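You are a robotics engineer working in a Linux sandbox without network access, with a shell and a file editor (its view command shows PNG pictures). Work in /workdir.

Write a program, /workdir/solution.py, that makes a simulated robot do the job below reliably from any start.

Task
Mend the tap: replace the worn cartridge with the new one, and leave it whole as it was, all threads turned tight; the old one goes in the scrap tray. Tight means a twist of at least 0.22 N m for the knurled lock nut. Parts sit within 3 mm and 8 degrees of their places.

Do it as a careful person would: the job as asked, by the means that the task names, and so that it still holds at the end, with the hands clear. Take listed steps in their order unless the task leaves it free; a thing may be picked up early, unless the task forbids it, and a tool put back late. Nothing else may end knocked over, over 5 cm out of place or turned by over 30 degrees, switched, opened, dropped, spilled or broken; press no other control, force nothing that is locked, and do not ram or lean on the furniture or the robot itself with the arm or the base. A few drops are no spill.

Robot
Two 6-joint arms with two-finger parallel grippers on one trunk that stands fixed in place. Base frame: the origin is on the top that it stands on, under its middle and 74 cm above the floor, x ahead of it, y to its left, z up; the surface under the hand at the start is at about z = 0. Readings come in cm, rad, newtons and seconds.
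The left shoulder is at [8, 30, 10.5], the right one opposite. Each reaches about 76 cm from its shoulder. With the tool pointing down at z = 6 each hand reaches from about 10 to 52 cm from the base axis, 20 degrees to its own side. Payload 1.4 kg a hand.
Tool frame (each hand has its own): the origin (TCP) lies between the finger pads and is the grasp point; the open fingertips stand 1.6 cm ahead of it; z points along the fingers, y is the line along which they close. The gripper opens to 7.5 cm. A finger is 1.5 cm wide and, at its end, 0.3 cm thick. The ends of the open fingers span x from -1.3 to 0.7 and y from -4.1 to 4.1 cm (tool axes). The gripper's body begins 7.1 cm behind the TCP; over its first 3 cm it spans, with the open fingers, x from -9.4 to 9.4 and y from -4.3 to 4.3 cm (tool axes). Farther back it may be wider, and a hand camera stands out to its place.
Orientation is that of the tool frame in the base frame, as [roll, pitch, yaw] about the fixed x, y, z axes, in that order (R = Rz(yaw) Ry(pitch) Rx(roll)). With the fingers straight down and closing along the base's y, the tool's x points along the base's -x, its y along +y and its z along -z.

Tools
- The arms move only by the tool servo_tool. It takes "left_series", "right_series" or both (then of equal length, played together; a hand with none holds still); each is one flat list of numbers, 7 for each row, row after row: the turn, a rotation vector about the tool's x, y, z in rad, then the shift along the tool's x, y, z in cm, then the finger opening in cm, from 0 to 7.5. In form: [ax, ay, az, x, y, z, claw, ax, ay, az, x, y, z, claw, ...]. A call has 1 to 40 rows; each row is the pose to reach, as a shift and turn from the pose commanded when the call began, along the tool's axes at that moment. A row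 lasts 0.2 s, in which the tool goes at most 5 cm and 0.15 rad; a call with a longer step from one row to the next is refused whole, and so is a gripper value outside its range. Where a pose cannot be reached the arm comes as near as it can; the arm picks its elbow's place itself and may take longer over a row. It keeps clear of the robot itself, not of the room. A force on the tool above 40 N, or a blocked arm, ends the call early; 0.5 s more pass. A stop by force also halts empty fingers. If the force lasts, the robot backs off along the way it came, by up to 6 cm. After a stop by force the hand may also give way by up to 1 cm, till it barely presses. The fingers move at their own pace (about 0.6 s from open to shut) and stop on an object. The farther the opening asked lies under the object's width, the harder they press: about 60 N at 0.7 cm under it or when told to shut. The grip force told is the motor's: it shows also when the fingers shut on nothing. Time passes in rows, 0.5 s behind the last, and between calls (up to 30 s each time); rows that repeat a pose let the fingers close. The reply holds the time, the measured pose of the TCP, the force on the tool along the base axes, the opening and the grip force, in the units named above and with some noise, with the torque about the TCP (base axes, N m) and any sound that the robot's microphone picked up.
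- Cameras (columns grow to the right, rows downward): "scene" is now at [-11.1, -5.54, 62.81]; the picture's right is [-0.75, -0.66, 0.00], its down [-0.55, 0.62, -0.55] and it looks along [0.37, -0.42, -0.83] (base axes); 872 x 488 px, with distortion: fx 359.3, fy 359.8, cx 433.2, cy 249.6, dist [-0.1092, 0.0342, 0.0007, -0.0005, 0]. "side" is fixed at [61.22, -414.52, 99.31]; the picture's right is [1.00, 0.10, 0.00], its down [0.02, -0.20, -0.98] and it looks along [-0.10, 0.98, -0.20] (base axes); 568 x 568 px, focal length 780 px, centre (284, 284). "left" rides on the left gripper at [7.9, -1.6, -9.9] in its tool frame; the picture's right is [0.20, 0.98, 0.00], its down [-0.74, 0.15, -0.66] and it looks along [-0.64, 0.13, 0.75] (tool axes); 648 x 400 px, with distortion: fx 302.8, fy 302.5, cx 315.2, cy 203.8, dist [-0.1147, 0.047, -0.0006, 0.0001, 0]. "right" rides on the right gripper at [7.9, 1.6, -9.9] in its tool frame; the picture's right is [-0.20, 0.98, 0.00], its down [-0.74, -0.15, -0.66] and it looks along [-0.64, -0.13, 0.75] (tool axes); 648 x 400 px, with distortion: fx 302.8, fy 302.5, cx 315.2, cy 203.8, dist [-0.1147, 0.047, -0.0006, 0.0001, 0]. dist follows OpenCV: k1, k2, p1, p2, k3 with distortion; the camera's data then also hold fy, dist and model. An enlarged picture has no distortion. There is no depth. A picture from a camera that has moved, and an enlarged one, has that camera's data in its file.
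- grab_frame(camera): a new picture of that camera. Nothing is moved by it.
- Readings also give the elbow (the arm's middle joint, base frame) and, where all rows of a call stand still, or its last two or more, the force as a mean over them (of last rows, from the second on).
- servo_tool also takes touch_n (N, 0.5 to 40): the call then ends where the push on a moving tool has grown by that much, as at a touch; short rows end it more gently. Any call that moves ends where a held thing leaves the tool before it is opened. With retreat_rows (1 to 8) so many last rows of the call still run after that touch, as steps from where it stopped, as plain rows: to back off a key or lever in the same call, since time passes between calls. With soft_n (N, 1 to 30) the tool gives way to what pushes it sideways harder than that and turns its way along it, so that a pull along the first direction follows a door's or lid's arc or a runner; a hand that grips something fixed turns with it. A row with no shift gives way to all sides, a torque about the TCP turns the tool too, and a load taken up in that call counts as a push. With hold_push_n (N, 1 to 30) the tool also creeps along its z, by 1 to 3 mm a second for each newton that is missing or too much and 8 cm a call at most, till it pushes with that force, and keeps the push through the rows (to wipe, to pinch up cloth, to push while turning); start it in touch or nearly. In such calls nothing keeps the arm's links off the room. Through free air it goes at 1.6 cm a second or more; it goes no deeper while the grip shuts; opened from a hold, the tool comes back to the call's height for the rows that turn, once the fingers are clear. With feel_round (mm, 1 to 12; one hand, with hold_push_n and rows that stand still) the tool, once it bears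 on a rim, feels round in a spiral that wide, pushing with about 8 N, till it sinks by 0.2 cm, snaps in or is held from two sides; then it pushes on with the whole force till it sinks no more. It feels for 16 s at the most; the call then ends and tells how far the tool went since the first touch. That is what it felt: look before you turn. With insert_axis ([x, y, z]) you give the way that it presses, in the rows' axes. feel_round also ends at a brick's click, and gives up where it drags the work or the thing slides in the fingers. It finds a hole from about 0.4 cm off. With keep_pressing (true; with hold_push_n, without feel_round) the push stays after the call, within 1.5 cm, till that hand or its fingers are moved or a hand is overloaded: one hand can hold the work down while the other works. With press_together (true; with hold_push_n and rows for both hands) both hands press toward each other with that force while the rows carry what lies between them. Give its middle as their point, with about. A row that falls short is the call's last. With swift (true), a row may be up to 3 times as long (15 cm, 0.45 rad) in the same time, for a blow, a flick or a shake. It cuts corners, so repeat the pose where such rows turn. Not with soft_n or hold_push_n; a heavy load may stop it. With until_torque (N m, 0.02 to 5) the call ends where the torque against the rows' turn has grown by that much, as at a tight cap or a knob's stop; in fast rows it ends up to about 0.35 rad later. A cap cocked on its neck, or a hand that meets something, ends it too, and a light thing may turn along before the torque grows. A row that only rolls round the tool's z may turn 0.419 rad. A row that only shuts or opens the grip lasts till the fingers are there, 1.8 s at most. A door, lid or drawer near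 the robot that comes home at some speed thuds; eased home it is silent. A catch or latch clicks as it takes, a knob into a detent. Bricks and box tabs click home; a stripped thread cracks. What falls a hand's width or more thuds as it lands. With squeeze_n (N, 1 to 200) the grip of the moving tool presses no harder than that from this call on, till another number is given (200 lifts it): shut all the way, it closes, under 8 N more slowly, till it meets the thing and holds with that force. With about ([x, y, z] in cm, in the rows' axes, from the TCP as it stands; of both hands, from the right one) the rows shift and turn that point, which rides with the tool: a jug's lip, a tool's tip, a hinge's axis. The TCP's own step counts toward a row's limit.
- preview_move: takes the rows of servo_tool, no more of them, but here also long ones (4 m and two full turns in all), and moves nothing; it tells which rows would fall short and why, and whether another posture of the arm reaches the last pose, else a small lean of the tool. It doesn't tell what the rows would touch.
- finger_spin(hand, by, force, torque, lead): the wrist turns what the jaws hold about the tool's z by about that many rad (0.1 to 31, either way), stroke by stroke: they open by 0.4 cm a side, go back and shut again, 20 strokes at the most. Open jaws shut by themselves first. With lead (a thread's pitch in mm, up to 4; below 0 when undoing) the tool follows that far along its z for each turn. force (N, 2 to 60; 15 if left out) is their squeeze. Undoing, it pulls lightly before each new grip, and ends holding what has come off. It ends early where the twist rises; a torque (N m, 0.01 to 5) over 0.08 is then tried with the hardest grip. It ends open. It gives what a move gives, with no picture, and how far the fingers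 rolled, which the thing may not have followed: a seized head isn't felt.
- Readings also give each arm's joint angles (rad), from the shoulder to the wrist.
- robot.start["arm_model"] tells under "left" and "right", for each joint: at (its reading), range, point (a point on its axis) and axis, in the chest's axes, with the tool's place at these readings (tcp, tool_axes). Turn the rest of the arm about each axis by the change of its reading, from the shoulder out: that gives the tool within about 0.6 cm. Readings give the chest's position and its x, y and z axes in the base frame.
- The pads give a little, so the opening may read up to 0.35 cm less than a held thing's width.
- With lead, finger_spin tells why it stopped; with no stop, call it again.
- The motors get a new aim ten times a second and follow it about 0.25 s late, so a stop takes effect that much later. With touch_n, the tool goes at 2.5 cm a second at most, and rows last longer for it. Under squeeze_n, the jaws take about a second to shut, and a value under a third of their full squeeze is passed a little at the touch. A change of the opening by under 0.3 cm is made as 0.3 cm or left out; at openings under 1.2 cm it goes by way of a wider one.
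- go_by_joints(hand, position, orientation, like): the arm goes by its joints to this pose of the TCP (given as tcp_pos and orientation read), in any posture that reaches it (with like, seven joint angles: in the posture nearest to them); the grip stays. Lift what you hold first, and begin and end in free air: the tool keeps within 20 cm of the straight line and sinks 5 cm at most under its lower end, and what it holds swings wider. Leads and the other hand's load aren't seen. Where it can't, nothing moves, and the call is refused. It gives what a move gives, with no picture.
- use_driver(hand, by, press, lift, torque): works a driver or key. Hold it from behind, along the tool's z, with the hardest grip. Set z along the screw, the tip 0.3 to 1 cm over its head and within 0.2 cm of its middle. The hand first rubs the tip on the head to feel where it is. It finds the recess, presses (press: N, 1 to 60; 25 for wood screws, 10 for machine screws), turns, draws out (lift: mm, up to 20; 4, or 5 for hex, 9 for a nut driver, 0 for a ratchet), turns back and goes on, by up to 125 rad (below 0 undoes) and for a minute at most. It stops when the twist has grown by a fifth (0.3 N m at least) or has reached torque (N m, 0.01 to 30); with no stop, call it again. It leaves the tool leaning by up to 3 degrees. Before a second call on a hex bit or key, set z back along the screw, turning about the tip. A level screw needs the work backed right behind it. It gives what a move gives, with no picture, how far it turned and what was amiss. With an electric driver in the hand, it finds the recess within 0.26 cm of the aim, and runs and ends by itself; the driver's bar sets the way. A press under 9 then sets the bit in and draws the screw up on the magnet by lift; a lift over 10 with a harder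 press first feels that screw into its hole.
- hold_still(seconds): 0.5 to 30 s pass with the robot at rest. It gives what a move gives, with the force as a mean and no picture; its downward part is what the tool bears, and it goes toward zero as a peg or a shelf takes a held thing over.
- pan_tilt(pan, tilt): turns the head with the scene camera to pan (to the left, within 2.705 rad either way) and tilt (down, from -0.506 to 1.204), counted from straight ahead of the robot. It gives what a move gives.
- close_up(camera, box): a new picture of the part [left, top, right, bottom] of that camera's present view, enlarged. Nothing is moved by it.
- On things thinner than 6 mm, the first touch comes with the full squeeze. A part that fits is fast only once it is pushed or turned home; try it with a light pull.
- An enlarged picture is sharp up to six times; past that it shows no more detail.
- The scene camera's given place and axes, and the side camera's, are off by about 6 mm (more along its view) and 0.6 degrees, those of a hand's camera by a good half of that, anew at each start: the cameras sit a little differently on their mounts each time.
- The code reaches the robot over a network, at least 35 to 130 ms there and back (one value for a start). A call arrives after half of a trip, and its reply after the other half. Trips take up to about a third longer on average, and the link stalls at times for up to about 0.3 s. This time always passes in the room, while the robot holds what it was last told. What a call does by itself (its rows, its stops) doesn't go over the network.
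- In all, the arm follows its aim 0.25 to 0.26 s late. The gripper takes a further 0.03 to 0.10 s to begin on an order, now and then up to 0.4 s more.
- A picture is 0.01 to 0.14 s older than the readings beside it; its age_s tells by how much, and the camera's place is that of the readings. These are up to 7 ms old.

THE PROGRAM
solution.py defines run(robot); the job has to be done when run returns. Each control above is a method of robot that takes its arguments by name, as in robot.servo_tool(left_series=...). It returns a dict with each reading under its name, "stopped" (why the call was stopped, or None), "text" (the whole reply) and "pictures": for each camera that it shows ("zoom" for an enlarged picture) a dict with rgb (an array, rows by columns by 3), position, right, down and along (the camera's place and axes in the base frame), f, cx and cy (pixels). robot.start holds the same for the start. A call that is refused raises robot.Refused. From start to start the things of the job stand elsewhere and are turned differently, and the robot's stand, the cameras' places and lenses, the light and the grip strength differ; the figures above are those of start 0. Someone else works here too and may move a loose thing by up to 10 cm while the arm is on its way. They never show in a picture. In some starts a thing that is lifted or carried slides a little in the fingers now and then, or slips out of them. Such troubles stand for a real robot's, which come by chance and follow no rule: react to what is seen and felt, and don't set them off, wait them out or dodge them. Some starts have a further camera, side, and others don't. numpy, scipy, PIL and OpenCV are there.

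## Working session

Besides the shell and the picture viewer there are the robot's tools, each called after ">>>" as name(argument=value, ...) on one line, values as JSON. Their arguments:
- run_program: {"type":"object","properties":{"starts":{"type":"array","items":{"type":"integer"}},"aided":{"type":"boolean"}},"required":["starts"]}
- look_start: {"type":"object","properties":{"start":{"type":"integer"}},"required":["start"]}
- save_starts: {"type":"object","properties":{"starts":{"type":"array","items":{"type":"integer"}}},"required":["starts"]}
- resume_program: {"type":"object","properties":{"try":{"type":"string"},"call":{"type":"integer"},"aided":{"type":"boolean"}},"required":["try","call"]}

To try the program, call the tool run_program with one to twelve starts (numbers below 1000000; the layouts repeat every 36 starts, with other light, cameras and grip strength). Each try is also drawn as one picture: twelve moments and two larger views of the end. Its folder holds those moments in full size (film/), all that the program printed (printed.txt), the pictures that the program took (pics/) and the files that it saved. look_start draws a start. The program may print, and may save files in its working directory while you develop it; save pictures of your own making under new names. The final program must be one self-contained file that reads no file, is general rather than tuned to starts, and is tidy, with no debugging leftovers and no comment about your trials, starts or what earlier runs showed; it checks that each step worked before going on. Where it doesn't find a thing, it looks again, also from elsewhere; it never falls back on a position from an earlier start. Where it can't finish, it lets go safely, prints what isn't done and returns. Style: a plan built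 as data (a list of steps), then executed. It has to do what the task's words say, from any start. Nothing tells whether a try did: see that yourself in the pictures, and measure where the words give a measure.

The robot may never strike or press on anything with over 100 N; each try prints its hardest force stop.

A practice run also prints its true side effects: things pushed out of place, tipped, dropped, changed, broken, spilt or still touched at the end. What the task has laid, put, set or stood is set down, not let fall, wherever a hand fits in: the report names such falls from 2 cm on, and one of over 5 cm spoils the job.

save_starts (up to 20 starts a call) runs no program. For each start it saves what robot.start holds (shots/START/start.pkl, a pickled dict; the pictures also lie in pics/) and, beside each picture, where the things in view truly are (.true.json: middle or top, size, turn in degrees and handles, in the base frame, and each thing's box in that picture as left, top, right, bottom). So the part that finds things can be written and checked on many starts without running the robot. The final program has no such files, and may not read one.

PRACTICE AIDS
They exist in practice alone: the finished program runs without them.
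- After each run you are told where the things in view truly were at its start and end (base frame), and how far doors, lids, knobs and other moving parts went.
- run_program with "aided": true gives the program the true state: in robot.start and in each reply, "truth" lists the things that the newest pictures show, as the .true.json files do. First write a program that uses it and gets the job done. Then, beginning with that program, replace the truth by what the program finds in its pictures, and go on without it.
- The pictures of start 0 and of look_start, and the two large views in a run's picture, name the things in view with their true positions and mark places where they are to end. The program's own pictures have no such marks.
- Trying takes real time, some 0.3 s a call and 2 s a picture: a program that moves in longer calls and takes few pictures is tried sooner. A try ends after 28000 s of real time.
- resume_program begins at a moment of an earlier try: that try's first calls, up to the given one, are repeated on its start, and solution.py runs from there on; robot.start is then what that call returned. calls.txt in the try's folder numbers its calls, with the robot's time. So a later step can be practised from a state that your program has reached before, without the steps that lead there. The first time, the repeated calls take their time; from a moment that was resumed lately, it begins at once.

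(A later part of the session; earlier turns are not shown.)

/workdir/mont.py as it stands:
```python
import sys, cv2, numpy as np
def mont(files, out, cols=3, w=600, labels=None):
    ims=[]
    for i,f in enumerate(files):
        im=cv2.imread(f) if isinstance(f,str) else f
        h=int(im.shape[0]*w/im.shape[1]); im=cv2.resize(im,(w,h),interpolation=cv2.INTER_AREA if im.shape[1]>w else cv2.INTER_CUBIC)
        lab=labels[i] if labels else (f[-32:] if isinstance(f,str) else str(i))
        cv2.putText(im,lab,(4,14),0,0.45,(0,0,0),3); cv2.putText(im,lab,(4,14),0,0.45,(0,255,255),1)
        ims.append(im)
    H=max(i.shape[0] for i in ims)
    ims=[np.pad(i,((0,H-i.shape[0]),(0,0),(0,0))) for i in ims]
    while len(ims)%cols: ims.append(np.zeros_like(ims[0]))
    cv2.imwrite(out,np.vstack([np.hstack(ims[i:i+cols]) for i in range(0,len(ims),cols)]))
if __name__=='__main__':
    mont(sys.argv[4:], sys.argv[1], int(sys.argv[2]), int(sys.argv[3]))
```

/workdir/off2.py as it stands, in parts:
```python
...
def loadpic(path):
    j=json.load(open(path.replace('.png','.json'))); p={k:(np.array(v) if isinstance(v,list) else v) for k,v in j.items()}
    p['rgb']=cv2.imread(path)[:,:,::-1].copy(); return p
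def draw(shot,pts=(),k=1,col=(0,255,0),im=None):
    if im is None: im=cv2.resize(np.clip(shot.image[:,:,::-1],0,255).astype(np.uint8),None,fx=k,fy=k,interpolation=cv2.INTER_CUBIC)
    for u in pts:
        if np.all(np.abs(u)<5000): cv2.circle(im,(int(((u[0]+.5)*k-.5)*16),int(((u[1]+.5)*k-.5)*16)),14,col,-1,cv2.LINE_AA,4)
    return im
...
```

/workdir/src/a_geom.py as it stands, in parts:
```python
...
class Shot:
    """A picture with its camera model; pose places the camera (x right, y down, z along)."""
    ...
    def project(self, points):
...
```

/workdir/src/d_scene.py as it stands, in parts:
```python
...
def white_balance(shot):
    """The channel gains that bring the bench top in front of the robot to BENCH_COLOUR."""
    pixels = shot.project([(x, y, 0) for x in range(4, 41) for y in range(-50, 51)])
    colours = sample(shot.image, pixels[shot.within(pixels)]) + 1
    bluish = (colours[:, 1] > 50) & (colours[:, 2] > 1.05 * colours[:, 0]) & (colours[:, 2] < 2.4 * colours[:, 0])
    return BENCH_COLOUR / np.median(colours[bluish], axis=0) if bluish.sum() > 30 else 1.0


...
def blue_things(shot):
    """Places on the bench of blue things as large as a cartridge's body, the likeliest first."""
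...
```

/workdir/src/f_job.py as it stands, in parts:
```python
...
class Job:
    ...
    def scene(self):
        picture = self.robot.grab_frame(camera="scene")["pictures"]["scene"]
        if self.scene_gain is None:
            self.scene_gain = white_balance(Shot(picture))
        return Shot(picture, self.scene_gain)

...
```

```bash
cd /workdir; cat dev.py devrun.py off2.py last.sh; ls runs/014_start0 | head -30; ls runs/014_start0/pics | tail -30; sed -n 140,215p runs/014_start0/log.txt | cut -c1-220
```

```text
# ================================================================ DEV ONLY
import pickle, time
np.set_printoptions(precision=2, suppress=True, linewidth=220)
LOGF = open("log.txt", "w")
def log(*a): print(*a, file=LOGF, flush=True)
class Spy:
    def __init__(s, robot): s.r = robot; s.start = robot.start; s.Refused = robot.Refused; s.n = 0; s.last = robot.start; s.truth = robot.start.get("truth", []); s.t = 0
    def __getattr__(s, name):
        def call(**kw):
            r = getattr(s.r, name)(**kw); s.n += 1
            if "truth" in r: s.truth = r["truth"]
            if "right_tcp_pos" in r: s.last = r; s.t = r["time"]
            if name == "servo_tool":
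                h = "left" if "left_series" in kw else "right"; H = HANDS.get(h)
                ex = {k: v for k, v in r.items() if not k.startswith(("left_", "right_", "chest", "head ", "time", "text", "pictures", "stopped", "truth")) and "joints allow" not in k}
                if H: H.take_readings(r)
                T = REF[0].inv() @ H.tool
                log(f"{s.n} t{r['time']:.0f} n{len(kw[h+'_series'])//7}", T.p, f"yaw{T.yaw:.2f}", "tilt", np.degrees(T.R[:2, 2]).round(1), "F", np.round(r[h + "_wrist_force"], 1), "Tz", r[h + "_ft_torque"][2], "w", r[h + "_gripper_width"], r[h + "_finger_force"],
                    {k: v for k, v in kw.items() if "series" not in k} or "", (r["stopped"] or "")[:70], str(ex)[:200] if ex else "")
            return r
        return call
HANDS = {}; REF = [Pose()]
def tru(robot, name):
    return next((t for t in robot.truth if name in t["name"] and "centre" in t), None)
import traceback
THUMBS = []
_fit_part = fit_part
def fit_part(shot, part, guess, axes, spreads, screens, reach=0.6):
    t = time.process_time(); fit = _fit_part(shot, part, guess, axes, spreads, screens, reach); n = SPY[0].n
    d = guess.twist_to(fit.pose); H = JOB[0].hand; loc = H.tool.inv() @ fit.pose; w = REF[0].inv() @ fit.pose
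    log(f"   fit#{n} {part.name} sup {fit.support:.2f} tap", w.p, f"yaw {np.degrees(w.yaw):.1f} tilt {np.degrees(w.tilt):.1f} | tool", loc.p, np.degrees(loc.R[:2, 2]).round(1), f"moved {np.linalg.norm(d[3:]):.2f} cpu {time.process_time() - t:.1f}")
    im = np.clip(255 * (shot.image[:, :, ::-1] / 255) ** .8, 0, 255).astype(np.uint8)
    for u in shot.project(fit.pose @ seen_outline(shot, part.solid, fit.pose, screens)[0]): cv2.circle(im, (int(u[0] * 16), int(u[1] * 16)), 18, (0, 255, 0), -1, cv2.LINE_AA, 4)
    cv2.imwrite(f"fit_{n:03d}.jpg", im)
    pickle.dump((shot.image.round().clip(0, 65000).astype(np.uint16), {k: v for k, v in vars(shot).items() if k not in ("image", "pose")}, (shot.pose.R, shot.pose.p), part.name, (guess.R, guess.p), axes, spreads, (H.tool.R, H.tool.p), H.width, (REF[0].R, REF[0].p), len(screens), reach), open(f"fit_{n:03d}.pkl", "wb"))
    return fit
_sight = Hand.sight_tap
def sight_tap(self, tap, reach=1.0):
    REF[0] = tap; before = self.tool; s = _sight(self, tap, reach); d = before.twist_to(self.tool)
    log(f"   see#{SPY[0].n}", s is not None, np.degrees(d[:3]), d[3:], *(("dq", np.degrees(self.offsets), self.foot, self.mount.p) if len(self.views) < 4 else ()))
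    return s
Hand.sight_tap = sight_tap
SPY = [None]; JOB = [None]
def run(robot):
    robot = SPY[0] = Spy(robot); job = JOB[0] = Job(robot); HANDS.update(job.hands); t0 = time.time()
    try:
        for what, action, *args in PLAN:
            for attempt in range(3):
                log("==", what, attempt, f"real {time.time() - t0:.0f}")
                try: action(job, *args); break
                except Trouble as e: log("!! TROUBLE", e); print("trouble:", what, e)
            else: print("GAVE UP", what); return
            for t in robot.truth:
                if "centre" in t and args and args[0].name.split()[-1] in t["name"] and "carton" not in t["name"]: log("   TRUTH", t["name"], t["centre"], t["yaw"], t.get("tilt"), t.get("foot_top_z"))
    except Exception:
        log(traceback.format_exc()); print(traceback.format_exc()[-700:])
import sys, pickle, glob, json, os
import numpy as np, cv2
np.set_printoptions(precision=3,suppress=True,linewidth=200)
for _f in sorted(glob.glob('/workdir/src/*.py')): exec(compile(open(_f).read(),_f,'exec'))
from mont import mont
def L(p): return pickle.load(open(p,'rb'))
def loadpic(path):
    j=json.load(open(path.replace('.png','.json'))); p={k:(np.array(v) if isinstance(v,list) else v) for k,v in j.items()}
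    p['rgb']=cv2.imread(path)[:,:,::-1].copy(); return p
def draw(shot,pts=(),k=1,col=(0,255,0),im=None):
    if im is None: im=cv2.resize(np.clip(shot.image[:,:,::-1],0,255).astype(np.uint8),None,fx=k,fy=k,interpolation=cv2.INTER_CUBIC)
    for u in pts:
        if np.all(np.abs(u)<5000): cv2.circle(im,(int(((u[0]+.5)*k-.5)*16),int(((u[1]+.5)*k-.5)*16)),14,col,-1,cv2.LINE_AA,4)
    return im
COL=[(200,0,0),(0,140,0),(0,0,220),(0,160,220),(180,0,180),(160,160,0),(0,0,0),(120,120,255)]
def plot(series,title='',ylim=None,w=480,h=300,line=False):
    im=np.full((h,w,3),255,np.uint8); X=np.concatenate([s[0] for s in series]);Y=np.concatenate([s[1] for s in series])
    x0,x1=X.min(),X.max()+1e-9; y0,y1=ylim or (Y.min(),Y.max()+1e-9)
    f=lambda x,y:(int(40+(x-x0)/(x1-x0)*(w-50)),int(h-20-(y-y0)/(y1-y0)*(h-40)))
    for y in np.linspace(y0,y1,5): cv2.line(im,f(x0,y),f(x1,y),(210,210,210)); cv2.putText(im,f'{y:.3g}',(0,f(x0,y)[1]+4),0,.4,(0,0,0))
    for x in np.linspace(x0,x1,5): cv2.line(im,f(x,y0),f(x,y1),(210,210,210)); cv2.putText(im,f'{x:.3g}',(f(x,y0)[0]-14,h-4),0,.4,(0,0,0))
    for i,s in enumerate(series):
        c=COL[(s[2] if len(s)>2 else i)%8]; P=[f(x,np.clip(y,y0,y1)) for x,y in zip(s[0],s[1])]
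        for p in P: cv2.circle(im,p,2,c,-1)
        if line: cv2.polylines(im,[np.array(P)],False,c)
    cv2.putText(im,title,(w//2,14),0,.5,(0,0,0)); return im
ls -d /workdir/runs/* | tail -1
calls.txt
film
film.png
fit_025.jpg
fit_025.pkl
fit_028.jpg
fit_028.pkl
fit_034.jpg
fit_034.pkl
fit_046.jpg
fit_046.pkl
fit_049.jpg
fit_049.pkl
fit_055.jpg
fit_055.pkl
fit_057.jpg
fit_057.pkl
fit_058.jpg
fit_058.pkl
fit_059.jpg
fit_059.pkl
fit_062.jpg
fit_062.pkl
fit_073.jpg
fit_073.pkl
fit_076.jpg
fit_076.pkl
fit_082.jpg
fit_082.pkl
fit_084.jpg
243_right.json
243_right.png
244_zoom.json
244_zoom.png
245_right.json
245_right.png
246_zoom.json
246_zoom.png
248_right.json
248_right.png
251_right.json
251_right.png
252_zoom.json
252_zoom.png
253_zoom.json
253_zoom.png
254_zoom.json
254_zoom.png
256_right.json
256_right.png
257_zoom.json
257_zoom.png
258_zoom.json
258_zoom.png
259_zoom.json
259_zoom.png
261_right.json
261_right.png
262_zoom.json
262_zoom.png
148 t236 n13 [-20.28  -3.55   2.03] yaw0.53 tilt [-0.7 -0.4] F [ 1.3 -0.3  1.9] Tz -0.04 w 4.76 33.9 {'touch_n': 6} stopped in row 7 (right hand): the force on the tool changed by as muc 
149 t237 n2 [-20.05  -4.08   2.13] yaw0.54 tilt [ 0.  -1.8] F [ 1.4 -3.7  6. ] Tz -0.11 w 6.84 0.1   
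150 t240 n8 [-20.09  -3.65   7.41] yaw0.54 tilt [-0.   0.4] F [-0.1  0.5 -2.2] Tz -0.03 w 6.86 0.1   
   fit#152 lock nut sup 0.54 tap [-20.06  -3.47   0.16] yaw -138.6 tilt 0.4 | tool [-0.1   0.09  7.25] [0.2 0.2] moved 0.21 cpu 0.1
   TRUTH knurled lock nut [3.5, -13.5, 0.8] -108.0 0 [0.0, 1.5]
== draw out the worn cartridge 0 real 398
153 t243 n13 [ 0.14  0.09 13.52] yaw0.08 tilt [0.5 0.2] F [ 0.4 -1.4  0.1] Tz -0.03 w 4.32 0.1   
   see#154 True [-0.03 -0.18 -0.35] [ 0.08 -0.05 -0.03]
155 t246 n12 [-0.01  0.06  9.06] yaw0.08 tilt [ 0.3 -0.2] F [-0.3 -0.6  2.2] Tz -0.07 w 4.32 0.0 {'touch_n': 12}  
   see#156 True [-0.07  0.12 -0.14] [ 0.07 -0.07 -0.01]
157 t248 n2 [-0.   -0.04  8.92] yaw0.08 tilt [-0.2 -0.3] F [ 0.5 -1.   1.7] Tz -0.03 w 4.32 0.1   
158 t250 n2 [ 0.04 -0.01  8.83] yaw0.09 tilt [-0.  -0.2] F [-1.1 -0.4  0.8] Tz -0.05 w 2.29 35.4 {'squeeze_n': 40}  
159 t252 n8 [0.08 0.02 9.54] yaw0.09 tilt [-0.  -0.2] F [-1.1 -1.2 -4. ] Tz -0.02 w 2.29 35.3   
160 t254 n9 [ 0.19  0.06 12.84] yaw0.09 tilt [ 0.2 -0. ] F [ 0.1  0.5 -3.1] Tz 0.02 w 2.29 35.8 {'touch_n': 20}  
   fit#162 worn cartridge sup 0.83 tap [0.18 0.05 7.57] yaw 0.0 tilt 0.3 | tool [0.02 0.   5.27] [0.1 0. ] moved 0.04 cpu 0.5
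   TRUTH new cartridge [33.4, -18.2, 3.8] 48.0 0 [0.0, 7.6]
   TRUTH worn cartridge [23.6, -9.8, 11.4] -90.0 0 [7.6, 15.2]
== put the worn cartridge in the scrap tray 0 real 424
163 t259 n15 [  5.03 -24.26  10.06] yaw0.02 tilt [-0.4  0. ] F [ 0.6 -1.   2.1] Tz -0.05 w 2.29 35.3   
   fit#165 worn cartridge sup 0.86 tap [  4.97 -24.26   4.78] yaw -4.0 tilt 0.2 | tool [ 0.02 -0.01  5.28] [0.1 0.1] moved 0.01 cpu 0.5
166 t262 n9 [  5.74 -24.66   6.35] yaw0.02 tilt [-0.4  0. ] F [-0.6  1.1  1.8] Tz -0.05 w 2.29 35.9 {'touch_n': 12}  
167 t265 n13 [  5.62 -24.79   5.58] yaw0.02 tilt [-0.5 -0.1] F [0.4 0.2 3. ] Tz -0.02 w 2.29 35.5 {'touch_n': 6} stopped in row 9 (right hand): the force on the tool changed by as muc 
168 t266 n2 [  5.7  -24.77   5.62] yaw0.02 tilt [-0.5  0.1] F [-4.5  1.5 -0.9] Tz 0.0 w 4.37 0.1   
169 t268 n8 [  5.66 -24.81  10.7 ] yaw0.02 tilt [-0. -0.] F [ 0.8 -0.2 -3.1] Tz 0.0 w 4.37 0.1   
   TRUTH new cartridge [33.4, -18.2, 3.8] 48.0 0 [0.0, 7.6]
   TRUTH worn cartridge [29.2, -34.4, 4.2] -93.0 0 [0.4, 8.0]
== put in the new cartridge 0 real 448
170 t272 n12 [ 22.32 -41.63  10.36] yaw-0.00 tilt [ 5.5 -2.7] F [-10.5   4.9  -3.5] Tz -0.07 w 4.37 0.0   
   fit#172 new cartridge sup 0.07 tap [ 22.74 -41.75   0.04] yaw 5.4 tilt 0.4 | tool [ 0.57  0.36 10.31] [-5.4 -3.1] moved 0.59 cpu 0.1
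   fit#174 new cartridge sup 0.22 tap [ 32.97 -32.31  -0.04] yaw -2.4 tilt 0.2 | tool [-9.62  9.83 10.92] [-5.5 -2.5] moved 0.52 cpu 0.1
175 t275 n6 [ 15.11 -41.65  13.97] yaw-0.00 tilt [ 2.3 -1.3] F [ 7.5 -4.8  3.2] Tz -0.07 w 7.49 0.0   
177 t278 n6 [ 18.52 -32.88  14.03] yaw0.01 tilt [ 2.2 -0.4] F [ 7.1 -2.3  2.7] Tz 0.02 w 7.49 0.0   
   fit#179 new cartridge sup 0.21 tap [ 32.82 -32.9    0.03] yaw -0.7 tilt 0.1 | tool [-13.77  -0.    14.53] [-2.1 -0.4] moved 0.08 cpu 0.1
   fit#180 new cartridge sup 0.21 tap [ 32.72 -32.87   0.12] yaw 2.8 tilt 0.2 | tool [-13.66   0.03  14.44] [-2.2 -0.5] moved 0.25 cpu 0.1
   fit#181 new cartridge sup 0.18 tap [ 41.73 -33.35  -0.03] yaw -2.8 tilt 0.4 | tool [-22.67  -0.49  14.93] [-2.2  0. ] moved 0.43 cpu 0.1
182 t282 n10 [ 18.65 -50.64  13.91] yaw-0.00 tilt [10.  -7.7] F [ 2.9 -1.9  1.6] Tz -0.03 w 7.49 0.0   
   fit#184 new cartridge sup 0.20 tap [ 43.   -25.02  -0.02] yaw 0.9 tilt 0.3 | tool [-22.1   27.33  14.41] [-9.8 -7.5] moved 0.22 cpu 0.1
   fit#185 new cartridge sup 0.07 tap [ 39.12 -31.78   0.07] yaw 6.4 tilt 0.0 | tool [-18.15  20.61  14.55] [-9.9 -7.7] moved 0.22 cpu 0.1
   fit#186 new cartridge sup 0.15 tap [ 35.28 -34.     0.06] yaw 1.3 tilt 0.6 | tool [-14.32  18.4   14.19] [-9.6 -7.3] moved 0.83 cpu 0.1
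187 t286 n8 [  8.55 -41.81  13.82] yaw0.01 tilt [-0.1  0.3] F [ 5.5 -5.3  2.1] Tz 0.06 w 7.49 0.0   
   fit#189 new cartridge sup 0.12 tap [ 33.14 -33.56   0.08] yaw -0.1 tilt 0.3 | tool [-24.67   8.01  13.73] [0.1 0.6] moved 0.80 cpu 0.1
!! TROUBLE the new cartridge isn't to be found
== put in the new cartridge 1 real 484
190 t290 n8 [ 22.61 -41.72  10.38] yaw0.01 tilt [ 5.6 -2.5] F [-8.8  4.5 -2.8] Tz 0.03 w 4.37 0.0   
   fit#192 new cartridge sup 0.10 tap [ 22.54 -41.42   0.08] yaw 0.8 tilt 0.2 | tool [ 1.05  0.76 10.23] [-5.6 -2.4] moved 0.59 cpu 0.1
   fit#194 new cartridge sup 0.20 tap [ 32.89 -32.18   0.01] yaw -3.4 tilt 0.3 | tool [-9.38  9.88 10.89] [-5.5 -2.3] moved 0.55 cpu 0.1
195 t292 n6 [ 15.35 -41.87  13.78] yaw0.01 tilt [ 2.1 -1. ] F [ 7.6 -4.6  3.1] Tz -0.04 w 7.49 0.1   
197 t296 n6 [ 18.19 -32.81  13.83] yaw0.02 tilt [ 1.9 -0.1] F [ 6.4 -2.   3. ] Tz 0.01 w 7.49 0.2   
   fit#199 new cartridge sup 0.19 tap [ 32.86 -32.83   0.07] yaw 0.3 tilt 0.1 | tool [-14.21  -0.3   14.23] [-1.8  0. ] moved 0.09 cpu 0.1
   fit#200 new cartridge sup 0.21 tap [ 32.84 -32.8    0.09] yaw 1.2 tilt 0.2 | tool [-14.19  -0.26  14.2 ] [-1.8 -0.3] moved 0.35 cpu 0.1
   fit#201 new cartridge sup 0.17 tap [ 42.05 -33.2   -0.01] yaw 0.4 tilt 0.4 | tool [-23.39  -0.85  14.6 ] [-1.9  0.2] moved 0.62 cpu 0.1
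202 t300 n10 [ 18.73 -50.71  14.05] yaw0.01 tilt [10.5 -7.9] F [-6.9  6.1 -3.9] Tz -0.04 w 7.49 0.1   
   fit#204 new cartridge sup 0.09 tap [ 39.16 -31.87   0.14] yaw 6.5 tilt 0.0 | tool [-18.27  20.4   14.7 ] [-10.3  -8.1] moved 0.30 cpu 0.1
   fit#205 new cartridge sup 0.20 tap [ 43.18 -25.02  -0.06] yaw 2.3 tilt 0.3 | tool [-22.44  27.17  14.68] [-10.2  -7.8] moved 0.39 cpu 0.1
   fit#206 new cartridge sup 0.05 tap [ 35.18 -33.99   0.08] yaw 1.1 tilt 0.0 | tool [-14.27  18.35  14.31] [-10.3  -8.1] moved 0.65 cpu 0.1
207 t304 n8 [  8.2  -42.05  13.78] yaw0.02 tilt [-0.2  0.4] F [ 1.1 -0.3 -0.6] Tz 0.06 w 7.49 0.0   
!! TROUBLE the new cartridge isn't to be found
== put in the new cartridge 2 real 519
209 t307 n8 [ 22.51 -41.71  10.23] yaw0.01 tilt [ 5.6 -2.4] F [-8.1  3.3 -2.6] Tz 0.03 w 4.37 0.1   
   fit#211 new cartridge sup 0.12 tap [ 22.57 -41.43   0.02] yaw 0.8 tilt 0.4 | tool [ 0.93  0.73 10.15] [-5.7 -2.1] moved 0.59 cpu 0.1
   fit#213 new cartridge sup 0.17 tap [ 32.92 -31.69  -0.01] yaw -1.7 tilt 0.1 | tool [-9.55 10.3  10.78] [-5.6 -2.5] moved 0.15 cpu 0.1
214 t311 n6 [ 15.56 -41.62  13.74] yaw0.01 tilt [ 2.5 -1.1] F [ 7.8 -3.2  2.6] Tz -0.02 w 7.49 0.0   
216 t314 n6 [ 18.3  -32.66  13.82] yaw0.03 tilt [1.6 0. ] F [ 3.4 -1.1 -0.4] Tz 0.05 w 7.49 0.1   
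   fit#218 new cartridge sup 0.20 tap [ 32.7  -32.78   0.05] yaw -1.3 tilt 0.1 | tool [-13.99  -0.52  14.17] [-1.6 -0.1] moved 0.21 cpu 0.1
   fit#219 new cartridge sup 0.22 tap [ 32.64 -32.75   0.09] yaw -0.0 tilt 0.4 | tool [-13.93  -0.48  14.13] [-1.7 -0.4] moved 0.13 cpu 0.1
   fit#220 new cartridge sup 0.17 tap [ 41.65 -33.18   0.  ] yaw -0.3 tilt 0.2 | tool [-22.93  -1.15  14.48] [-1.7  0.1] moved 0.49 cpu 0.1
221 t318 n10 [ 18.51 -50.57  13.64] yaw0.02 tilt [ 9.5 -7.1] F [ 6.3 -4.5  0.5] Tz -0.04 w 7.49 0.0   
   fit#223 new cartridge sup 0.17 tap [ 43.49 -24.75  -0.04] yaw 2.4 tilt 0.1 | tool [-23.43  26.91  14.31] [-9.3 -7.3] moved 0.14 cpu 0.1
   fit#224 new cartridge sup 0.16 tap [ 39.89 -31.51   0.  ] yaw -0.1 tilt 0.6 | tool [-19.63  20.27  14.51] [-9.  -6.9] moved 0.19 cpu 0.1
   fit#225 new cartridge sup 0.16 tap [ 39.82 -31.54   0.01] yaw 1.3 tilt 0.6 | tool [-19.56  20.24  14.5 ] [-9.  -6.9] moved 0.14 cpu 0.1
226 t322 n8 [  8.26 -42.06  13.81] yaw0.02 tilt [-0.4  0.5] F [ 5.3 -4.8  1.7] Tz 0.03 w 7.49 0.1   
   fit#228 new cartridge sup 0.15 tap [ 31.81 -35.1   -0.02] yaw 0.5 tilt 0.6 | tool [-23.8    6.27  13.75] [0.4 1.1] moved 0.61 cpu 0.1
!! TROUBLE the new cartridge isn't to be found
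```

```bash
cd /workdir; ls runs/014_start0/pics | grep scene; python3 - <<'E'
exec(open('off2.py').read())
fs=sorted(glob.glob('runs/014_start0/pics/*scene.png'))
ims=[]
for f in fs:
    p=loadpic(f); s=Shot(p); s=Shot(p,white_balance(s)); b=blue_things(s); print(f,b)
    ims.append(draw(s,[s.project(x) for x in b],1,(0,0,255)))
cv2.imwrite('view/a.png',np.vstack(ims[-2:]))
E
```

```text
000_scene.json
000_scene.png
002_scene.json
002_scene.png
015_scene.json
015_scene.png
runs/014_start0/pics/000_scene.png [array([ 33.507, -17.428,   0.   ]), array([ 58.358, -37.761,   0.   ])]
runs/014_start0/pics/002_scene.png [array([ 32.806, -17.118,   0.   ]), array([ 56.761, -38.815,   0.   ])]
runs/014_start0/pics/015_scene.png [array([ 56.136, -39.339,   0.   ]), array([ 45.67 , -51.113,   0.   ]), array([ 32.401, -16.817,   0.   ])]
```

View /workdir/view/a.png

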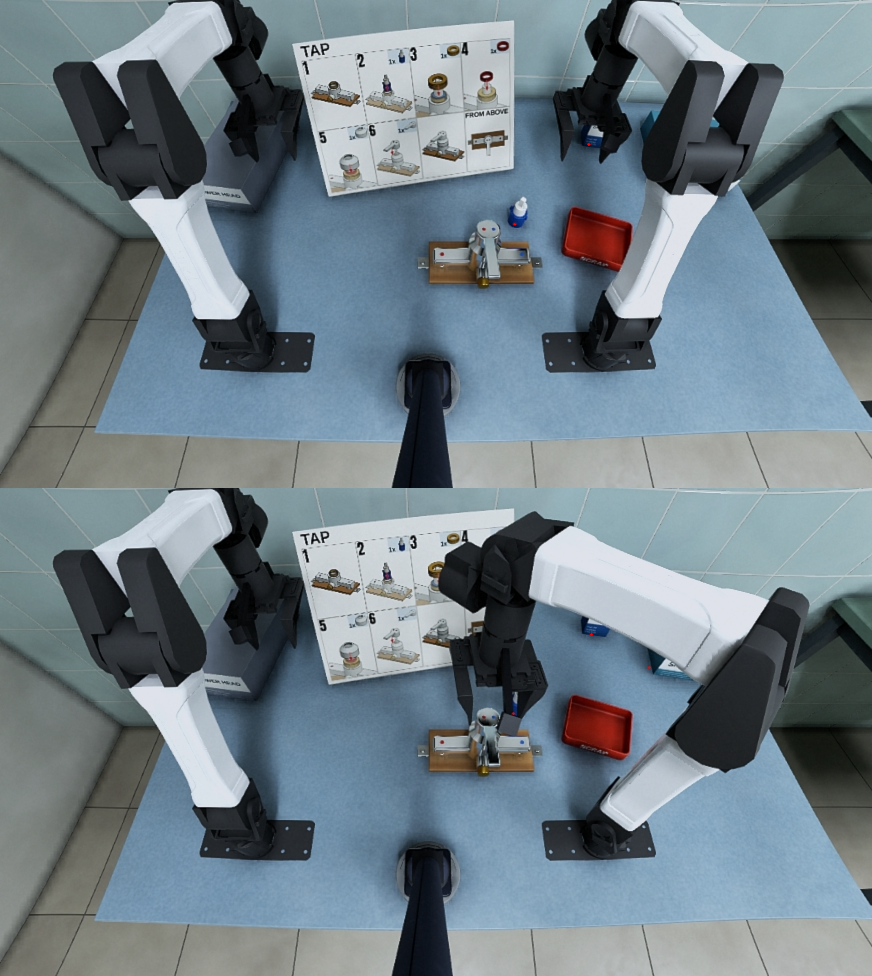

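```bash
cd /workdir; nproc; free -g | head -2; for d in runs/010_* runs/013* runs/014*; do echo $d $(stat -c %y $d/pics/000_scene.png | cut -c12-19) $(stat -c %y $d/film.png | cut -c12-19); done; sed -n 1,139p runs/014_start0/log.txt | cut -c1-200
```

```text
2
               total        used        free      shared  buff/cache   available
Mem:               3           0           3           0           0           3
runs/010_start1 00:00:00 00:00:00
runs/010_start12 00:00:00 00:00:00
runs/010_start14 00:00:00 00:00:00
runs/010_start18 00:00:00 00:00:00
runs/010_start7 00:00:00 00:00:00
runs/010_start9 00:00:00 00:00:00
runs/013_start1 00:00:00 00:00:00
runs/014_start0 00:00:00 00:00:00
== find the tap 0 real 0
3 t6 n13 [28.15 -8.77 16.25] yaw0.09 tilt [-0.1  0.7] F [4.4 3.2 2.6] Tz 0.04 w 7.49 0.1   
   see#6 True [-0.28 -0.05 -1.04] [ 0.07  0.68 -0.05] dq [ 0.25  0.12 -0.01  0.    0.23  1.28] [0.12 0.52 0.02] [ 8.08  1.49 -9.84]
7 t10 n14 [ 2.05  0.21 16.52] yaw1.66 tilt [-0.6 -0.1] F [3.7 3.9 2.2] Tz -0.05 w 7.49 0.1   
   see#8 False [0. 0. 0.] [0. 0. 0.] dq [ 0.25  0.12 -0.01  0.    0.23  1.28] [0.12 0.52 0.02] [ 8.08  1.49 -9.84]
9 t13 n14 [ 2.02  0.13 16.44] yaw0.08 tilt [-0.6 -0. ] F [2.7 4.5 2.7] Tz 0.03 w 7.49 0.1   
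   see#10 True [-0.26  0.11  0.26] [-0.15  0.11 -0.05] dq [-0.24  0.12  0.07  0.07  0.33  0.67] [-0.11  0.87  0.02] [ 8.08  1.49 -9.84]
11 t15 n4 [-2.46 -0.19 16.51] yaw0.10 tilt [-0.5 -0. ] F [3.3 2.6 3. ] Tz 0.05 w 7.49 0.1   
   see#12 True [-0.04 -0.01 -0.24] [ 0.1  -0.08 -0.04] dq [ 0.17 -0.14  0.25  0.22  0.35  1.12] [ 0.15  0.79 -0.06] [ 8.08  1.49 -9.84]
== pull off the lever 0 real 26
14 t17 n3 [-0.24  0.06 15.52] yaw0.08 tilt [-0.4 -0.1] F [-3.8 -2.9 -1.8] Tz -0.05 w 6.19 0.0   
   see#15 True [0.06 0.03 0.18] [-0.1   0.01  0.03] dq [ 0.17 -0.14  0.25  0.22  0.35  1.12] [ 0.15  0.79 -0.06] [ 8.08  1.49 -9.84]
16 t20 n10 [-0.14  0.05 11.6 ] yaw0.08 tilt [-0.4  0. ] F [0.9 2.4 1.6] Tz -0.03 w 6.19 0.0 {'touch_n': 12}  
   see#17 True [-0.02  0.04  0.02] [ 0.06 -0.05 -0.01]
18 t21 n2 [-0.    0.06 11.41] yaw0.09 tilt [-0.   0.1] F [2.5 3.1 1.9] Tz -0.03 w 6.19 0.1   
19 t22 n2 [-0.    0.06 11.46] yaw0.09 tilt [0.1 0.2] F [-0.2 -0.1 -1.7] Tz -0.06 w 6.19 0.1   
20 t23 n2 [ 0.09  0.09 11.52] yaw0.08 tilt [0.2 0.1] F [-2.  -1.3 -2.7] Tz 0.01 w 6.19 0.1   
21 t25 n2 [ 0.14 -0.03 11.53] yaw0.08 tilt [0.1 0. ] F [1.6 2.8 2. ] Tz 0.01 w 4.13 35.9 {'squeeze_n': 40}  
22 t28 n8 [ 0.16 -0.05 12.29] yaw0.08 tilt [0.2 0. ] F [-0.7 -0.7 -4.8] Tz -0.06 w 4.13 36.1   {'heard': 'pop'}
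23 t29 n6 [-0.   -0.02 14.1 ] yaw0.09 tilt [0.3 0.1] F [ 0.   0.2 -3.4] Tz 0.04 w 4.13 36.0 {'touch_n': 20}  
   fit#25 lever sup 0.83 tap [-0.1  -0.02 11.88] yaw 0.5 tilt 1.4 | tool [0.11 0.   2.22] [ 1.1 -0.2] moved 0.03 cpu 0.1
   TRUTH tap lever [19.8, -10.1, 13.8] -90.0 0 [11.9, 15.7]
== put the lever aside 0 real 47
26 t33 n12 [-10.94   6.41  10.94] yaw1.33 tilt [ 0.2 -0.1] F [0.2 0.3 0.7] Tz 0.02 w 4.13 35.9   
   fit#28 lever sup 0.69 tap [-10.95   6.27   8.64] yaw 71.5 tilt 0.7 | tool [ 0.13 -0.01  2.31] [-0.7 -0.1] moved 0.09 cpu 0.1
29 t38 n17 [-10.99   6.55   2.99] yaw1.33 tilt [0.3 0.1] F [-0.8  2.1  0.4] Tz -0.06 w 4.13 35.7 {'touch_n': 12}  
30 t40 n13 [-11.02   6.64   2.56] yaw1.34 tilt [0.3 0.2] F [-0.6  0.9  0.6] Tz -0.01 w 4.13 36.0 {'touch_n': 6} stopped in row 8 (right hand): the force on the tool changed by as muc 
31 t41 n2 [-10.93   6.6    2.59] yaw1.34 tilt [0.2 0.3] F [ 0.4  3.7 -0.2] Tz -0.04 w 6.24 0.1   
32 t43 n7 [-10.96   6.63   7.35] yaw1.34 tilt [0.2 0.3] F [-0.3 -0.8 -2.7] Tz -0.02 w 6.24 0.0   
   fit#34 lever sup 0.83 tap [-11.01   6.52   0.31] yaw 72.4 tilt 0.6 | tool [0.16 0.05 7.03] [ 0.1 -0.6] moved 0.31 cpu 0.1
   TRUTH tap lever [11.6, -7.1, 1.9] -19.0 0 [0.0, 3.8]
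== pull off the dome 0 real 73
35 t47 n13 [ 0.33 -0.02 13.53] yaw0.10 tilt [ 0.7 -0.1] F [3.3 3.7 3.2] Tz 0.05 w 7.49 0.1   
   see#36 True [-0.11 -0.12  0.  ] [ 0.03  0.02 -0.05]
37 t50 n14 [ 0.09 -0.13  8.05] yaw0.10 tilt [ 0.6 -0.3] F [0.  0.2 2.1] Tz 0.01 w 7.49 0.0 {'touch_n': 12}  
   see#38 True [-0.05  0.08  0.1 ] [ 0.03 -0.08  0.  ]
39 t52 n2 [ 0.04 -0.11  7.64] yaw0.09 tilt [-0.1  0.1] F [-1.1  0.5  1.8] Tz 0.03 w 7.49 0.1   
40 t53 n2 [-0.04 -0.02  7.64] yaw0.09 tilt [-0.1  0.1] F [-2.2 -2.5 -0.2] Tz 0.01 w 7.49 0.0   
41 t54 n2 [0.07 0.1  7.77] yaw0.08 tilt [0.2 0.2] F [-3.2 -3.8 -1.8] Tz 0.04 w 7.49 0.0   
42 t56 n2 [0.   0.05 7.75] yaw0.09 tilt [-0.1 -0.1] F [ 0.3  0.2 -0.1] Tz 0.05 w 5.49 34.8 {'squeeze_n': 40}  
43 t58 n8 [0.06 0.13 8.45] yaw0.08 tilt [-0.1 -0.1] F [ 1.  -0.2 -3.4] Tz 0.04 w 5.49 34.9   {'heard': 'pop'}
44 t61 n13 [ 0.17  0.17 13.82] yaw0.08 tilt [0.2 0.1] F [ 0.  -1.6 -2.3] Tz 0.02 w 5.49 34.5 {'touch_n': 20}  
   fit#46 dome sup 0.89 tap [ 0.1   0.17 11.96] yaw -0.3 tilt 0.4 | tool [0.08 0.   1.86] [ 0.1 -0.1] moved 0.12 cpu 0.1
   TRUTH chrome dome cover [23.6, -9.8, 13.5] -90.0 0 [11.8, 15.2]
== put the dome aside 0 real 103
47 t66 n16 [12.86  5.27 10.57] yaw1.88 tilt [-0.  -0.1] F [-5.5 -5.1 -2.7] Tz -0.06 w 5.49 34.6   
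   fit#49 dome sup 0.85 tap [12.88  5.19  8.71] yaw 103.7 tilt 0.2 | tool [0.08 0.   1.86] [ 0.1 -0.1] moved 0.00 cpu 0.1
50 t70 n18 [12.99  5.39  2.79] yaw1.89 tilt [ 0.1 -0. ] F [-0.4  0.   2.5] Tz -0.04 w 5.49 34.9 {'touch_n': 12}  
51 t74 n13 [12.9   5.3   2.06] yaw1.89 tilt [ 0.3 -0.3] F [-1.4 -0.6  1.6] Tz -0.03 w 5.49 34.9 {'touch_n': 6} stopped in row 12 (right hand): the force on the tool changed by as mu 
52 t75 n2 [12.99  5.43  2.06] yaw1.89 tilt [ 0.3 -0.2] F [-4.7 -4.7 -0.6] Tz -0.01 w 7.49 0.0   
53 t77 n8 [13.05  5.15  7.17] yaw1.89 tilt [ 0.2 -0.1] F [-0.4 -0.2 -3.5] Tz -0.06 w 7.49 0.1   
   fit#55 dome sup 0.46 tap [13.07  5.18  0.16] yaw 106.4 tilt 0.4 | tool [-0.03 -0.02  7.01] [-0.2  0.1] moved 0.22 cpu 0.1
   fit#57 dome sup 0.38 tap [13.06  5.2   0.1 ] yaw -2.2 tilt 0.4 | tool [-0.06 -0.01  7.07] [-0.2  0.1] moved 0.10 cpu 0.1
   fit#58 dome sup 0.16 tap [ 1.09  0.22 -0.03] yaw 1.1 tilt 0.0 | tool [ 0.91 12.92  7.17] [ 0.1 -0.2] moved 0.04 cpu 0.1
   fit#59 dome sup 0.24 tap [2.97 6.36 0.04] yaw 0.4 tilt 0.2 | tool [-4.33  9.21  7.1 ] [ 0.2 -0.3] moved 0.22 cpu 0.1
60 t81 n7 [15.28 -1.36 13.72] yaw1.88 tilt [ 0.1 -0.2] F [5.3 4.7 1.6] Tz -0.05 w 7.49 0.1   
   fit#62 dome sup 0.87 tap [13.26  4.89  0.07] yaw 5.3 tilt 0.7 | tool [-6.62  0.02 13.63] [-0.5  0.1] moved 0.08 cpu 0.1
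   TRUTH chrome dome cover [36.6, -4.9, 1.7] 13.0 0 [0.0, 3.3]
== lift off the red ring 0 real 143
63 t86 n15 [-0.03 -0.19 13.43] yaw0.10 tilt [-0.5 -0.1] F [2.6 1.7 1.8] Tz 0.03 w 5.38 0.0   
   see#64 True [ 0.18 -0.09 -0.38] [0.03 0.   0.05]
65 t89 n11 [-0.15 -0.12  9.28] yaw0.09 tilt [-0.2  0.2] F [-0.8 -0.6  0.9] Tz 0.03 w 5.38 0.1 {'touch_n': 12}  
   see#66 True [0.   0.   0.12] [ 0.04 -0.05  0.03]
67 t90 n2 [ 0.03 -0.05  9.11] yaw0.09 tilt [-0.4 -0.1] F [-3.1 -3.2 -1.4] Tz 0.04 w 5.38 0.1   
68 t91 n2 [-0.01  0.    9.16] yaw0.09 tilt [-0.3  0. ] F [-0.4 -1.6 -2. ] Tz 0.08 w 5.38 0.0   
69 t94 n2 [-0.09  0.07  9.16] yaw0.09 tilt [-0.3 -0.1] F [ 1.1 -0.8 -0.8] Tz 0.03 w 3.3 22.4 {'squeeze_n': 25}  
70 t96 n8 [-0.05  0.06  9.93] yaw0.09 tilt [-0.1 -0.1] F [ 0.5 -0.2 -3.1] Tz 0.04 w 3.3 22.5   
71 t99 n10 [ 0.1   0.22 13.49] yaw0.09 tilt [0.3 0.3] F [-0.7 -1.  -3. ] Tz 0.03 w 3.3 22.4 {'touch_n': 20}  
   fit#73 red ring sup 0.97 tap [ 0.23  0.23 11.82] yaw -1.1 tilt 1.2 | tool [-0.12 -0.    1.67] [ 0.8 -0.1] moved 0.04 cpu 0.1
   TRUTH red heat limit ring [23.7, -9.7, 12.2] -90.0 1 [11.7, 12.7]
== put the red ring aside 0 real 171
74 t103 n16 [-11.24  15.84  10.34] yaw1.99 tilt [-0.1  0.2] F [-0.6 -8.4 -2.4] Tz -0.05 w 3.3 22.6   
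   fit#76 red ring sup 0.97 tap [-11.28  15.95   8.68] yaw 107.7 tilt 0.9 | tool [-0.11 -0.    1.66] [ 0.7 -0.1] moved 0.01 cpu 0.1
77 t108 n17 [-11.06  15.79   2.4 ] yaw1.99 tilt [ 0.4 -0.4] F [ 0.3 -1.4  2.5] Tz -0.05 w 3.3 22.8 {'touch_n': 12}  
78 t109 n13 [-11.02  15.84   2.44] yaw1.99 tilt [ 0.3 -0.3] F [-0.6 -0.5  2. ] Tz 0.02 w 3.3 22.6 {'touch_n': 6} stopped in row 5 (right hand): the force on the tool changed by as muc 
79 t111 n2 [-11.04  15.73   2.42] yaw1.99 tilt [ 0.3 -0.6] F [-1.7 -5.8  0. ] Tz -0.06 w 5.38 0.1   
80 t113 n8 [-11.2   15.72   7.17] yaw2.00 tilt [ 0.2 -0.5] F [-0.1  0.8 -2.4] Tz -0.05 w 5.38 0.1   
   fit#82 red ring sup 0.29 tap [-11.27  16.15   0.14] yaw 110.0 tilt 0.2 | tool [-0.47 -0.12  7.02] [ 0.4 -0.2] moved 0.33 cpu 0.1
   fit#84 red ring sup 0.30 tap [-11.29  16.27   0.16] yaw -6.3 tilt 0.2 | tool [-0.6  -0.15  7.  ] [0.3 0.1] moved 0.19 cpu 0.1
   fit#85 red ring sup 0.26 tap [-11.31  16.93  -0.  ] yaw 1.6 tilt 0.1 | tool [-1.2  -0.41  7.16] [0.6 0.1] moved 0.52 cpu 0.1
86 t116 n7 [-8.09  9.76 13.98] yaw1.99 tilt [ 0.3 -0.3] F [0.6 4.2 0.9] Tz -0.04 w 7.49 0.1   
   fit#88 red ring sup 0.35 tap [-10.74  15.95   0.3 ] yaw -0.3 tilt 0.6 | tool [-6.83 -0.09 13.63] [1. 0.] moved 0.33 cpu 0.1
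   fit#89 red ring sup 0.34 tap [-10.34  15.96   0.03] yaw -1.5 tilt 0.1 | tool [-6.68 -0.46 13.9 ] [ 0.5 -0.2] moved 0.90 cpu 0.1
   fit#90 red ring sup 0.23 tap [-10.99  16.61   0.03] yaw -4.9 tilt 0.2 | tool [-7.54 -0.14 13.9 ] [ 0.6 -0.1] moved 0.83 cpu 0.1
91 t120 n6 [-17.23   8.77  13.86] yaw2.01 tilt [ 0.3 -0.8] F [0.3 5.6 3.3] Tz 0.05 w 7.49 0.0   {'right hand out of reach, approached as far as the arm can': "row 5 (row 5: the arm would meet the robo
   fit#93 red ring sup 0.01 tap [-10.73  16.47   0.03] yaw 20.1 tilt 0.1 | tool [-4.38 -9.2  13.74] [1.  0.2] moved 0.08 cpu 0.1
   fit#94 red ring sup 0.19 tap [-10.73  16.5    0.02] yaw 15.8 tilt 0.3 | tool [-4.42 -9.21 13.75] [1.  0.3] moved 0.97 cpu 0.1
   fit#95 red ring sup 0.26 tap [-10.49  16.86   0.05] yaw -1.4 tilt 0.1 | tool [-4.63 -9.59 13.71] [0.9 0.3] moved 0.95 cpu 0.1
96 t124 n10 [-1.06 15.71 14.22] yaw1.98 tilt [1.6 3.4] F [-1.  -3.5 -2.1] Tz -0.04 w 7.49 0.0   
   fit#98 red ring sup 0.44 tap [-11.06  15.99   0.05] yaw 5.7 tilt 0.5 | tool [-3.64  9.74 13.89] [-2.1 -3. ] moved 0.07 cpu 0.1
99 t128 n8 [-13.2   21.47  14.43] yaw2.00 tilt [0.5 7.2] F [0.1 0.3 0.9] Tz 0.05 w 7.49 0.2   
101 t131 n11 [-5.19  2.99 14.12] yaw1.98 tilt [0.2 0.5] F [0.2 4.7 1.3] Tz -0.03 w 7.49 0.1   
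   fit#103 red ring sup 0.59 tap [-10.71  16.04   0.12] yaw 5.8 tilt 0.6 | tool [-14.06  -0.02  14.1 ] [ 0.2 -0.3] moved 0.24 cpu 0.1
   TRUTH red heat limit ring [12.5, 5.7, 0.5] 19.0 0 [0.0, 0.9]
== unscrew the lock nut 0 real 230
104 t136 n16 [-0.05 -0.48 13.55] yaw0.09 tilt [ 0.1 -0.1] F [3.3 4.6 2.2] Tz 0.03 w 6.89 0.0   
   see#105 True [-0.17  0.11  0.23] [-0.19  0.11 -0.05]
106 t140 n14 [-0.08 -0.43  8.03] yaw0.08 tilt [0.3 0.1] F [-1.7  0.2  2.4] Tz 0.02 w 6.89 0.1 {'touch_n': 12}  
   see#107 True [ 0.07 -0.03  0.05] [ 0.08 -0.04  0.02]
108 t141 n2 [-0.02 -0.08  7.71] yaw0.09 tilt [-0.1  0.1] F [-2.4 -3.3 -1.7] Tz 0.09 w 6.89 0.1   
109 t142 n2 [ 0.03 -0.03  7.7 ] yaw0.09 tilt [0.1 0.2] F [-0.2 -1.3  1. ] Tz 0.04 w 6.89 0.1   
110 t143 n2 [0.06 0.14 7.66] yaw0.08 tilt [-0.1  0.1] F [-3.5 -3.8 -1.3] Tz 0.06 w 6.89 0.0   
111 t145 n7 [-0.06  0.18  7.64] yaw-1.21 tilt [-0.2 -0. ] F [3.7 1.9 1.6] Tz 0.04 w 6.89 0.0 {'swift': True}  
112 t148 n2 [-0.05  0.22  7.65] yaw-1.24 tilt [-0.5 -0. ] F [-4.5 -2.5  0.2] Tz -0.08 w 4.76 35.3 {'squeeze_n': 40}  
113 t152 n20 [-0.1  -0.17  7.83] yaw1.40 tilt [-0.1 -1. ] F [0.7 3.4 5.3] Tz -0.06 w 4.73 33.4   
114 t155 n11 [ 0.18 -0.    7.88] yaw2.86 tilt [ 0.2 -0.5] F [-0.3  0.9  2.7] Tz -0.08 w 4.73 32.3   
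115 t156 n2 [0.11 0.13 7.87] yaw2.90 tilt [-0.  -0.3] F [0.4 1.2 1.2] Tz 0.0 w 6.92 0.0   
116 t160 n12 [0.2  0.13 7.7 ] yaw0.15 tilt [-0.1 -0.2] F [4.1 3.2 1.2] Tz 0.0 w 6.92 0.0 {'swift': True}  
117 t161 n6 [0.   0.23 7.86] yaw-1.21 tilt [0.1 0. ] F [3.6 1.6 0.9] Tz 0.02 w 6.92 0.1 {'swift': True}  
118 t163 n2 [-0.1   0.22  7.81] yaw-1.24 tilt [-0.4 -0.1] F [-0.1 -0.2  0.7] Tz -0.02 w 4.76 35.6 {'squeeze_n': 40}  
119 t168 n20 [-0.13 -0.06  8.  ] yaw1.41 tilt [-0.4 -1.2] F [0.9 2.5 2.9] Tz -0.07 w 4.73 33.0   
120 t171 n11 [0.15 0.02 7.99] yaw2.86 tilt [-0.3 -0.5] F [-0.7  0.8  2.8] Tz -0.1 w 4.73 32.7   
121 t172 n2 [0.14 0.18 7.89] yaw2.90 tilt [-0.2 -0.3] F [-0.5  0.3 -0.4] Tz -0.03 w 6.92 0.1   
122 t175 n12 [0.24 0.26 7.81] yaw0.15 tilt [0. 0.] F [2.3 3.7 0.7] Tz 0.01 w 6.92 0.0 {'swift': True}  
123 t177 n6 [0.04 0.3  7.87] yaw-1.21 tilt [-0.1  0.1] F [3.3 1.4 0.2] Tz 0.06 w 6.92 0.1 {'swift': True}  
124 t179 n2 [-0.04  0.26  7.81] yaw-1.25 tilt [-0.5 -0.1] F [-2.9  1.  -0.1] Tz -0.03 w 4.76 35.6 {'squeeze_n': 40}  
125 t184 n20 [-0.17 -0.18  8.05] yaw1.41 tilt [-0.3 -1.4] F [0.4 3.4 2.3] Tz -0.07 w 4.73 33.2   
126 t186 n11 [0.18 0.04 8.11] yaw2.88 tilt [ 0.8 -0.4] F [2.2 0.7 2.1] Tz -0.08 w 4.73 32.6   
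127 t188 n2 [0.06 0.19 8.05] yaw2.89 tilt [ 0.2 -0. ] F [-1.  -1.  -0.6] Tz -0.03 w 6.92 0.0   
128 t191 n12 [0.02 0.1  7.95] yaw0.14 tilt [-0.1 -0.3] F [3.1 4.8 0.3] Tz 0.0 w 6.92 0.1 {'swift': True}  
129 t193 n6 [-0.05  0.13  7.87] yaw-1.21 tilt [-0.1 -0.2] F [3.4 1.6 1.4] Tz 0.01 w 6.92 0.0 {'swift': True}  
130 t194 n2 [-0.07  0.1   7.89] yaw-1.24 tilt [-0.3 -0.3] F [-1.9 -2.5  1. ] Tz 0.04 w 4.78 35.0 {'squeeze_n': 40}  
131 t199 n20 [-0.06  0.1   8.15] yaw1.41 tilt [ 0.1 -0.8] F [0.9 3.3 0. ] Tz -0.07 w 4.76 33.4   
132 t202 n11 [ 0.01 -0.    8.12] yaw2.87 tilt [-0.2 -0.5] F [-0.2 -0.9  0.8] Tz -0.08 w 4.73 32.7   
133 t203 n2 [0.   0.15 8.17] yaw2.90 tilt [-0.1 -0.4] F [1.1 2.4 0.7] Tz -0.06 w 6.94 0.1   
134 t206 n12 [ 0.15 -0.06  8.03] yaw0.14 tilt [-0.1 -0.2] F [2.5 3.1 0. ] Tz 0.03 w 6.94 0.1 {'swift': True}  
135 t208 n6 [-0.11  0.25  8.  ] yaw-1.21 tilt [-0.2 -0.2] F [3.8 1.5 1.2] Tz 0.03 w 6.94 0.0 {'swift': True}  
136 t210 n2 [-0.15  0.23  7.96] yaw-1.24 tilt [-0.4 -0.4] F [3.  1.2 0.3] Tz 0.01 w 4.78 35.2 {'squeeze_n': 40}  
137 t215 n20 [-0.08 -0.06  8.15] yaw1.41 tilt [-0.  -0.9] F [1.7 2.6 3.8] Tz -0.07 w 4.76 34.5   
138 t218 n11 [0.13 0.02 8.2 ] yaw2.88 tilt [ 0.  -0.3] F [1.  3.1 3.3] Tz -0.04 w 4.76 33.8   
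139 t220 n7 [0.06 0.21 8.7 ] yaw2.90 tilt [-0.2 -0.3] F [ 0.4 -1.4 -3.7] Tz -0.01 w 4.76 34.2 {'touch_n': 12}  
140 t221 n2 [0.02 0.21 8.94] yaw2.90 tilt [-0.2 -0.1] F [ 1.  -0.1 -3.9] Tz -0.01 w 4.76 34.0   
141 t224 n13 [ 0.24  0.39 14.23] yaw2.90 tilt [-0.1  0.3] F [-1.4 -2.7 -3.2] Tz -0.03 w 4.76 34.1 {'touch_n': 20}  
   fit#143 lock nut sup 0.83 tap [ 0.1   0.43 12.57] yaw 0.3 tilt 1.0 | tool [-0.15  0.    1.66] [0.8 0. ] moved 0.64 cpu 0.1
   TRUTH knurled lock nut [23.6, -9.6, 13.1] 27.0 1 [12.4, 13.9]
== put the lock nut aside 0 real 368
144 t229 n20 [-20.12  -3.18  10.48] yaw0.54 tilt [-0.6  0.5] F [1.5 3.  1. ] Tz 0.06 w 4.76 33.5   
   fit#146 lock nut sup 0.81 tap [-20.03  -3.09   8.83] yaw -130.9 tilt 1.0 | tool [-0.13  0.01  1.64] [ 0.6 -0.1] moved 0.02 cpu 0.1
147 t234 n18 [-20.31  -3.48   2.51] yaw0.53 tilt [-0.7 -0.4] F [-0.5  0.2  1.8] Tz 0.02 w 4.76 34.5 {'touch_n': 12}  
```

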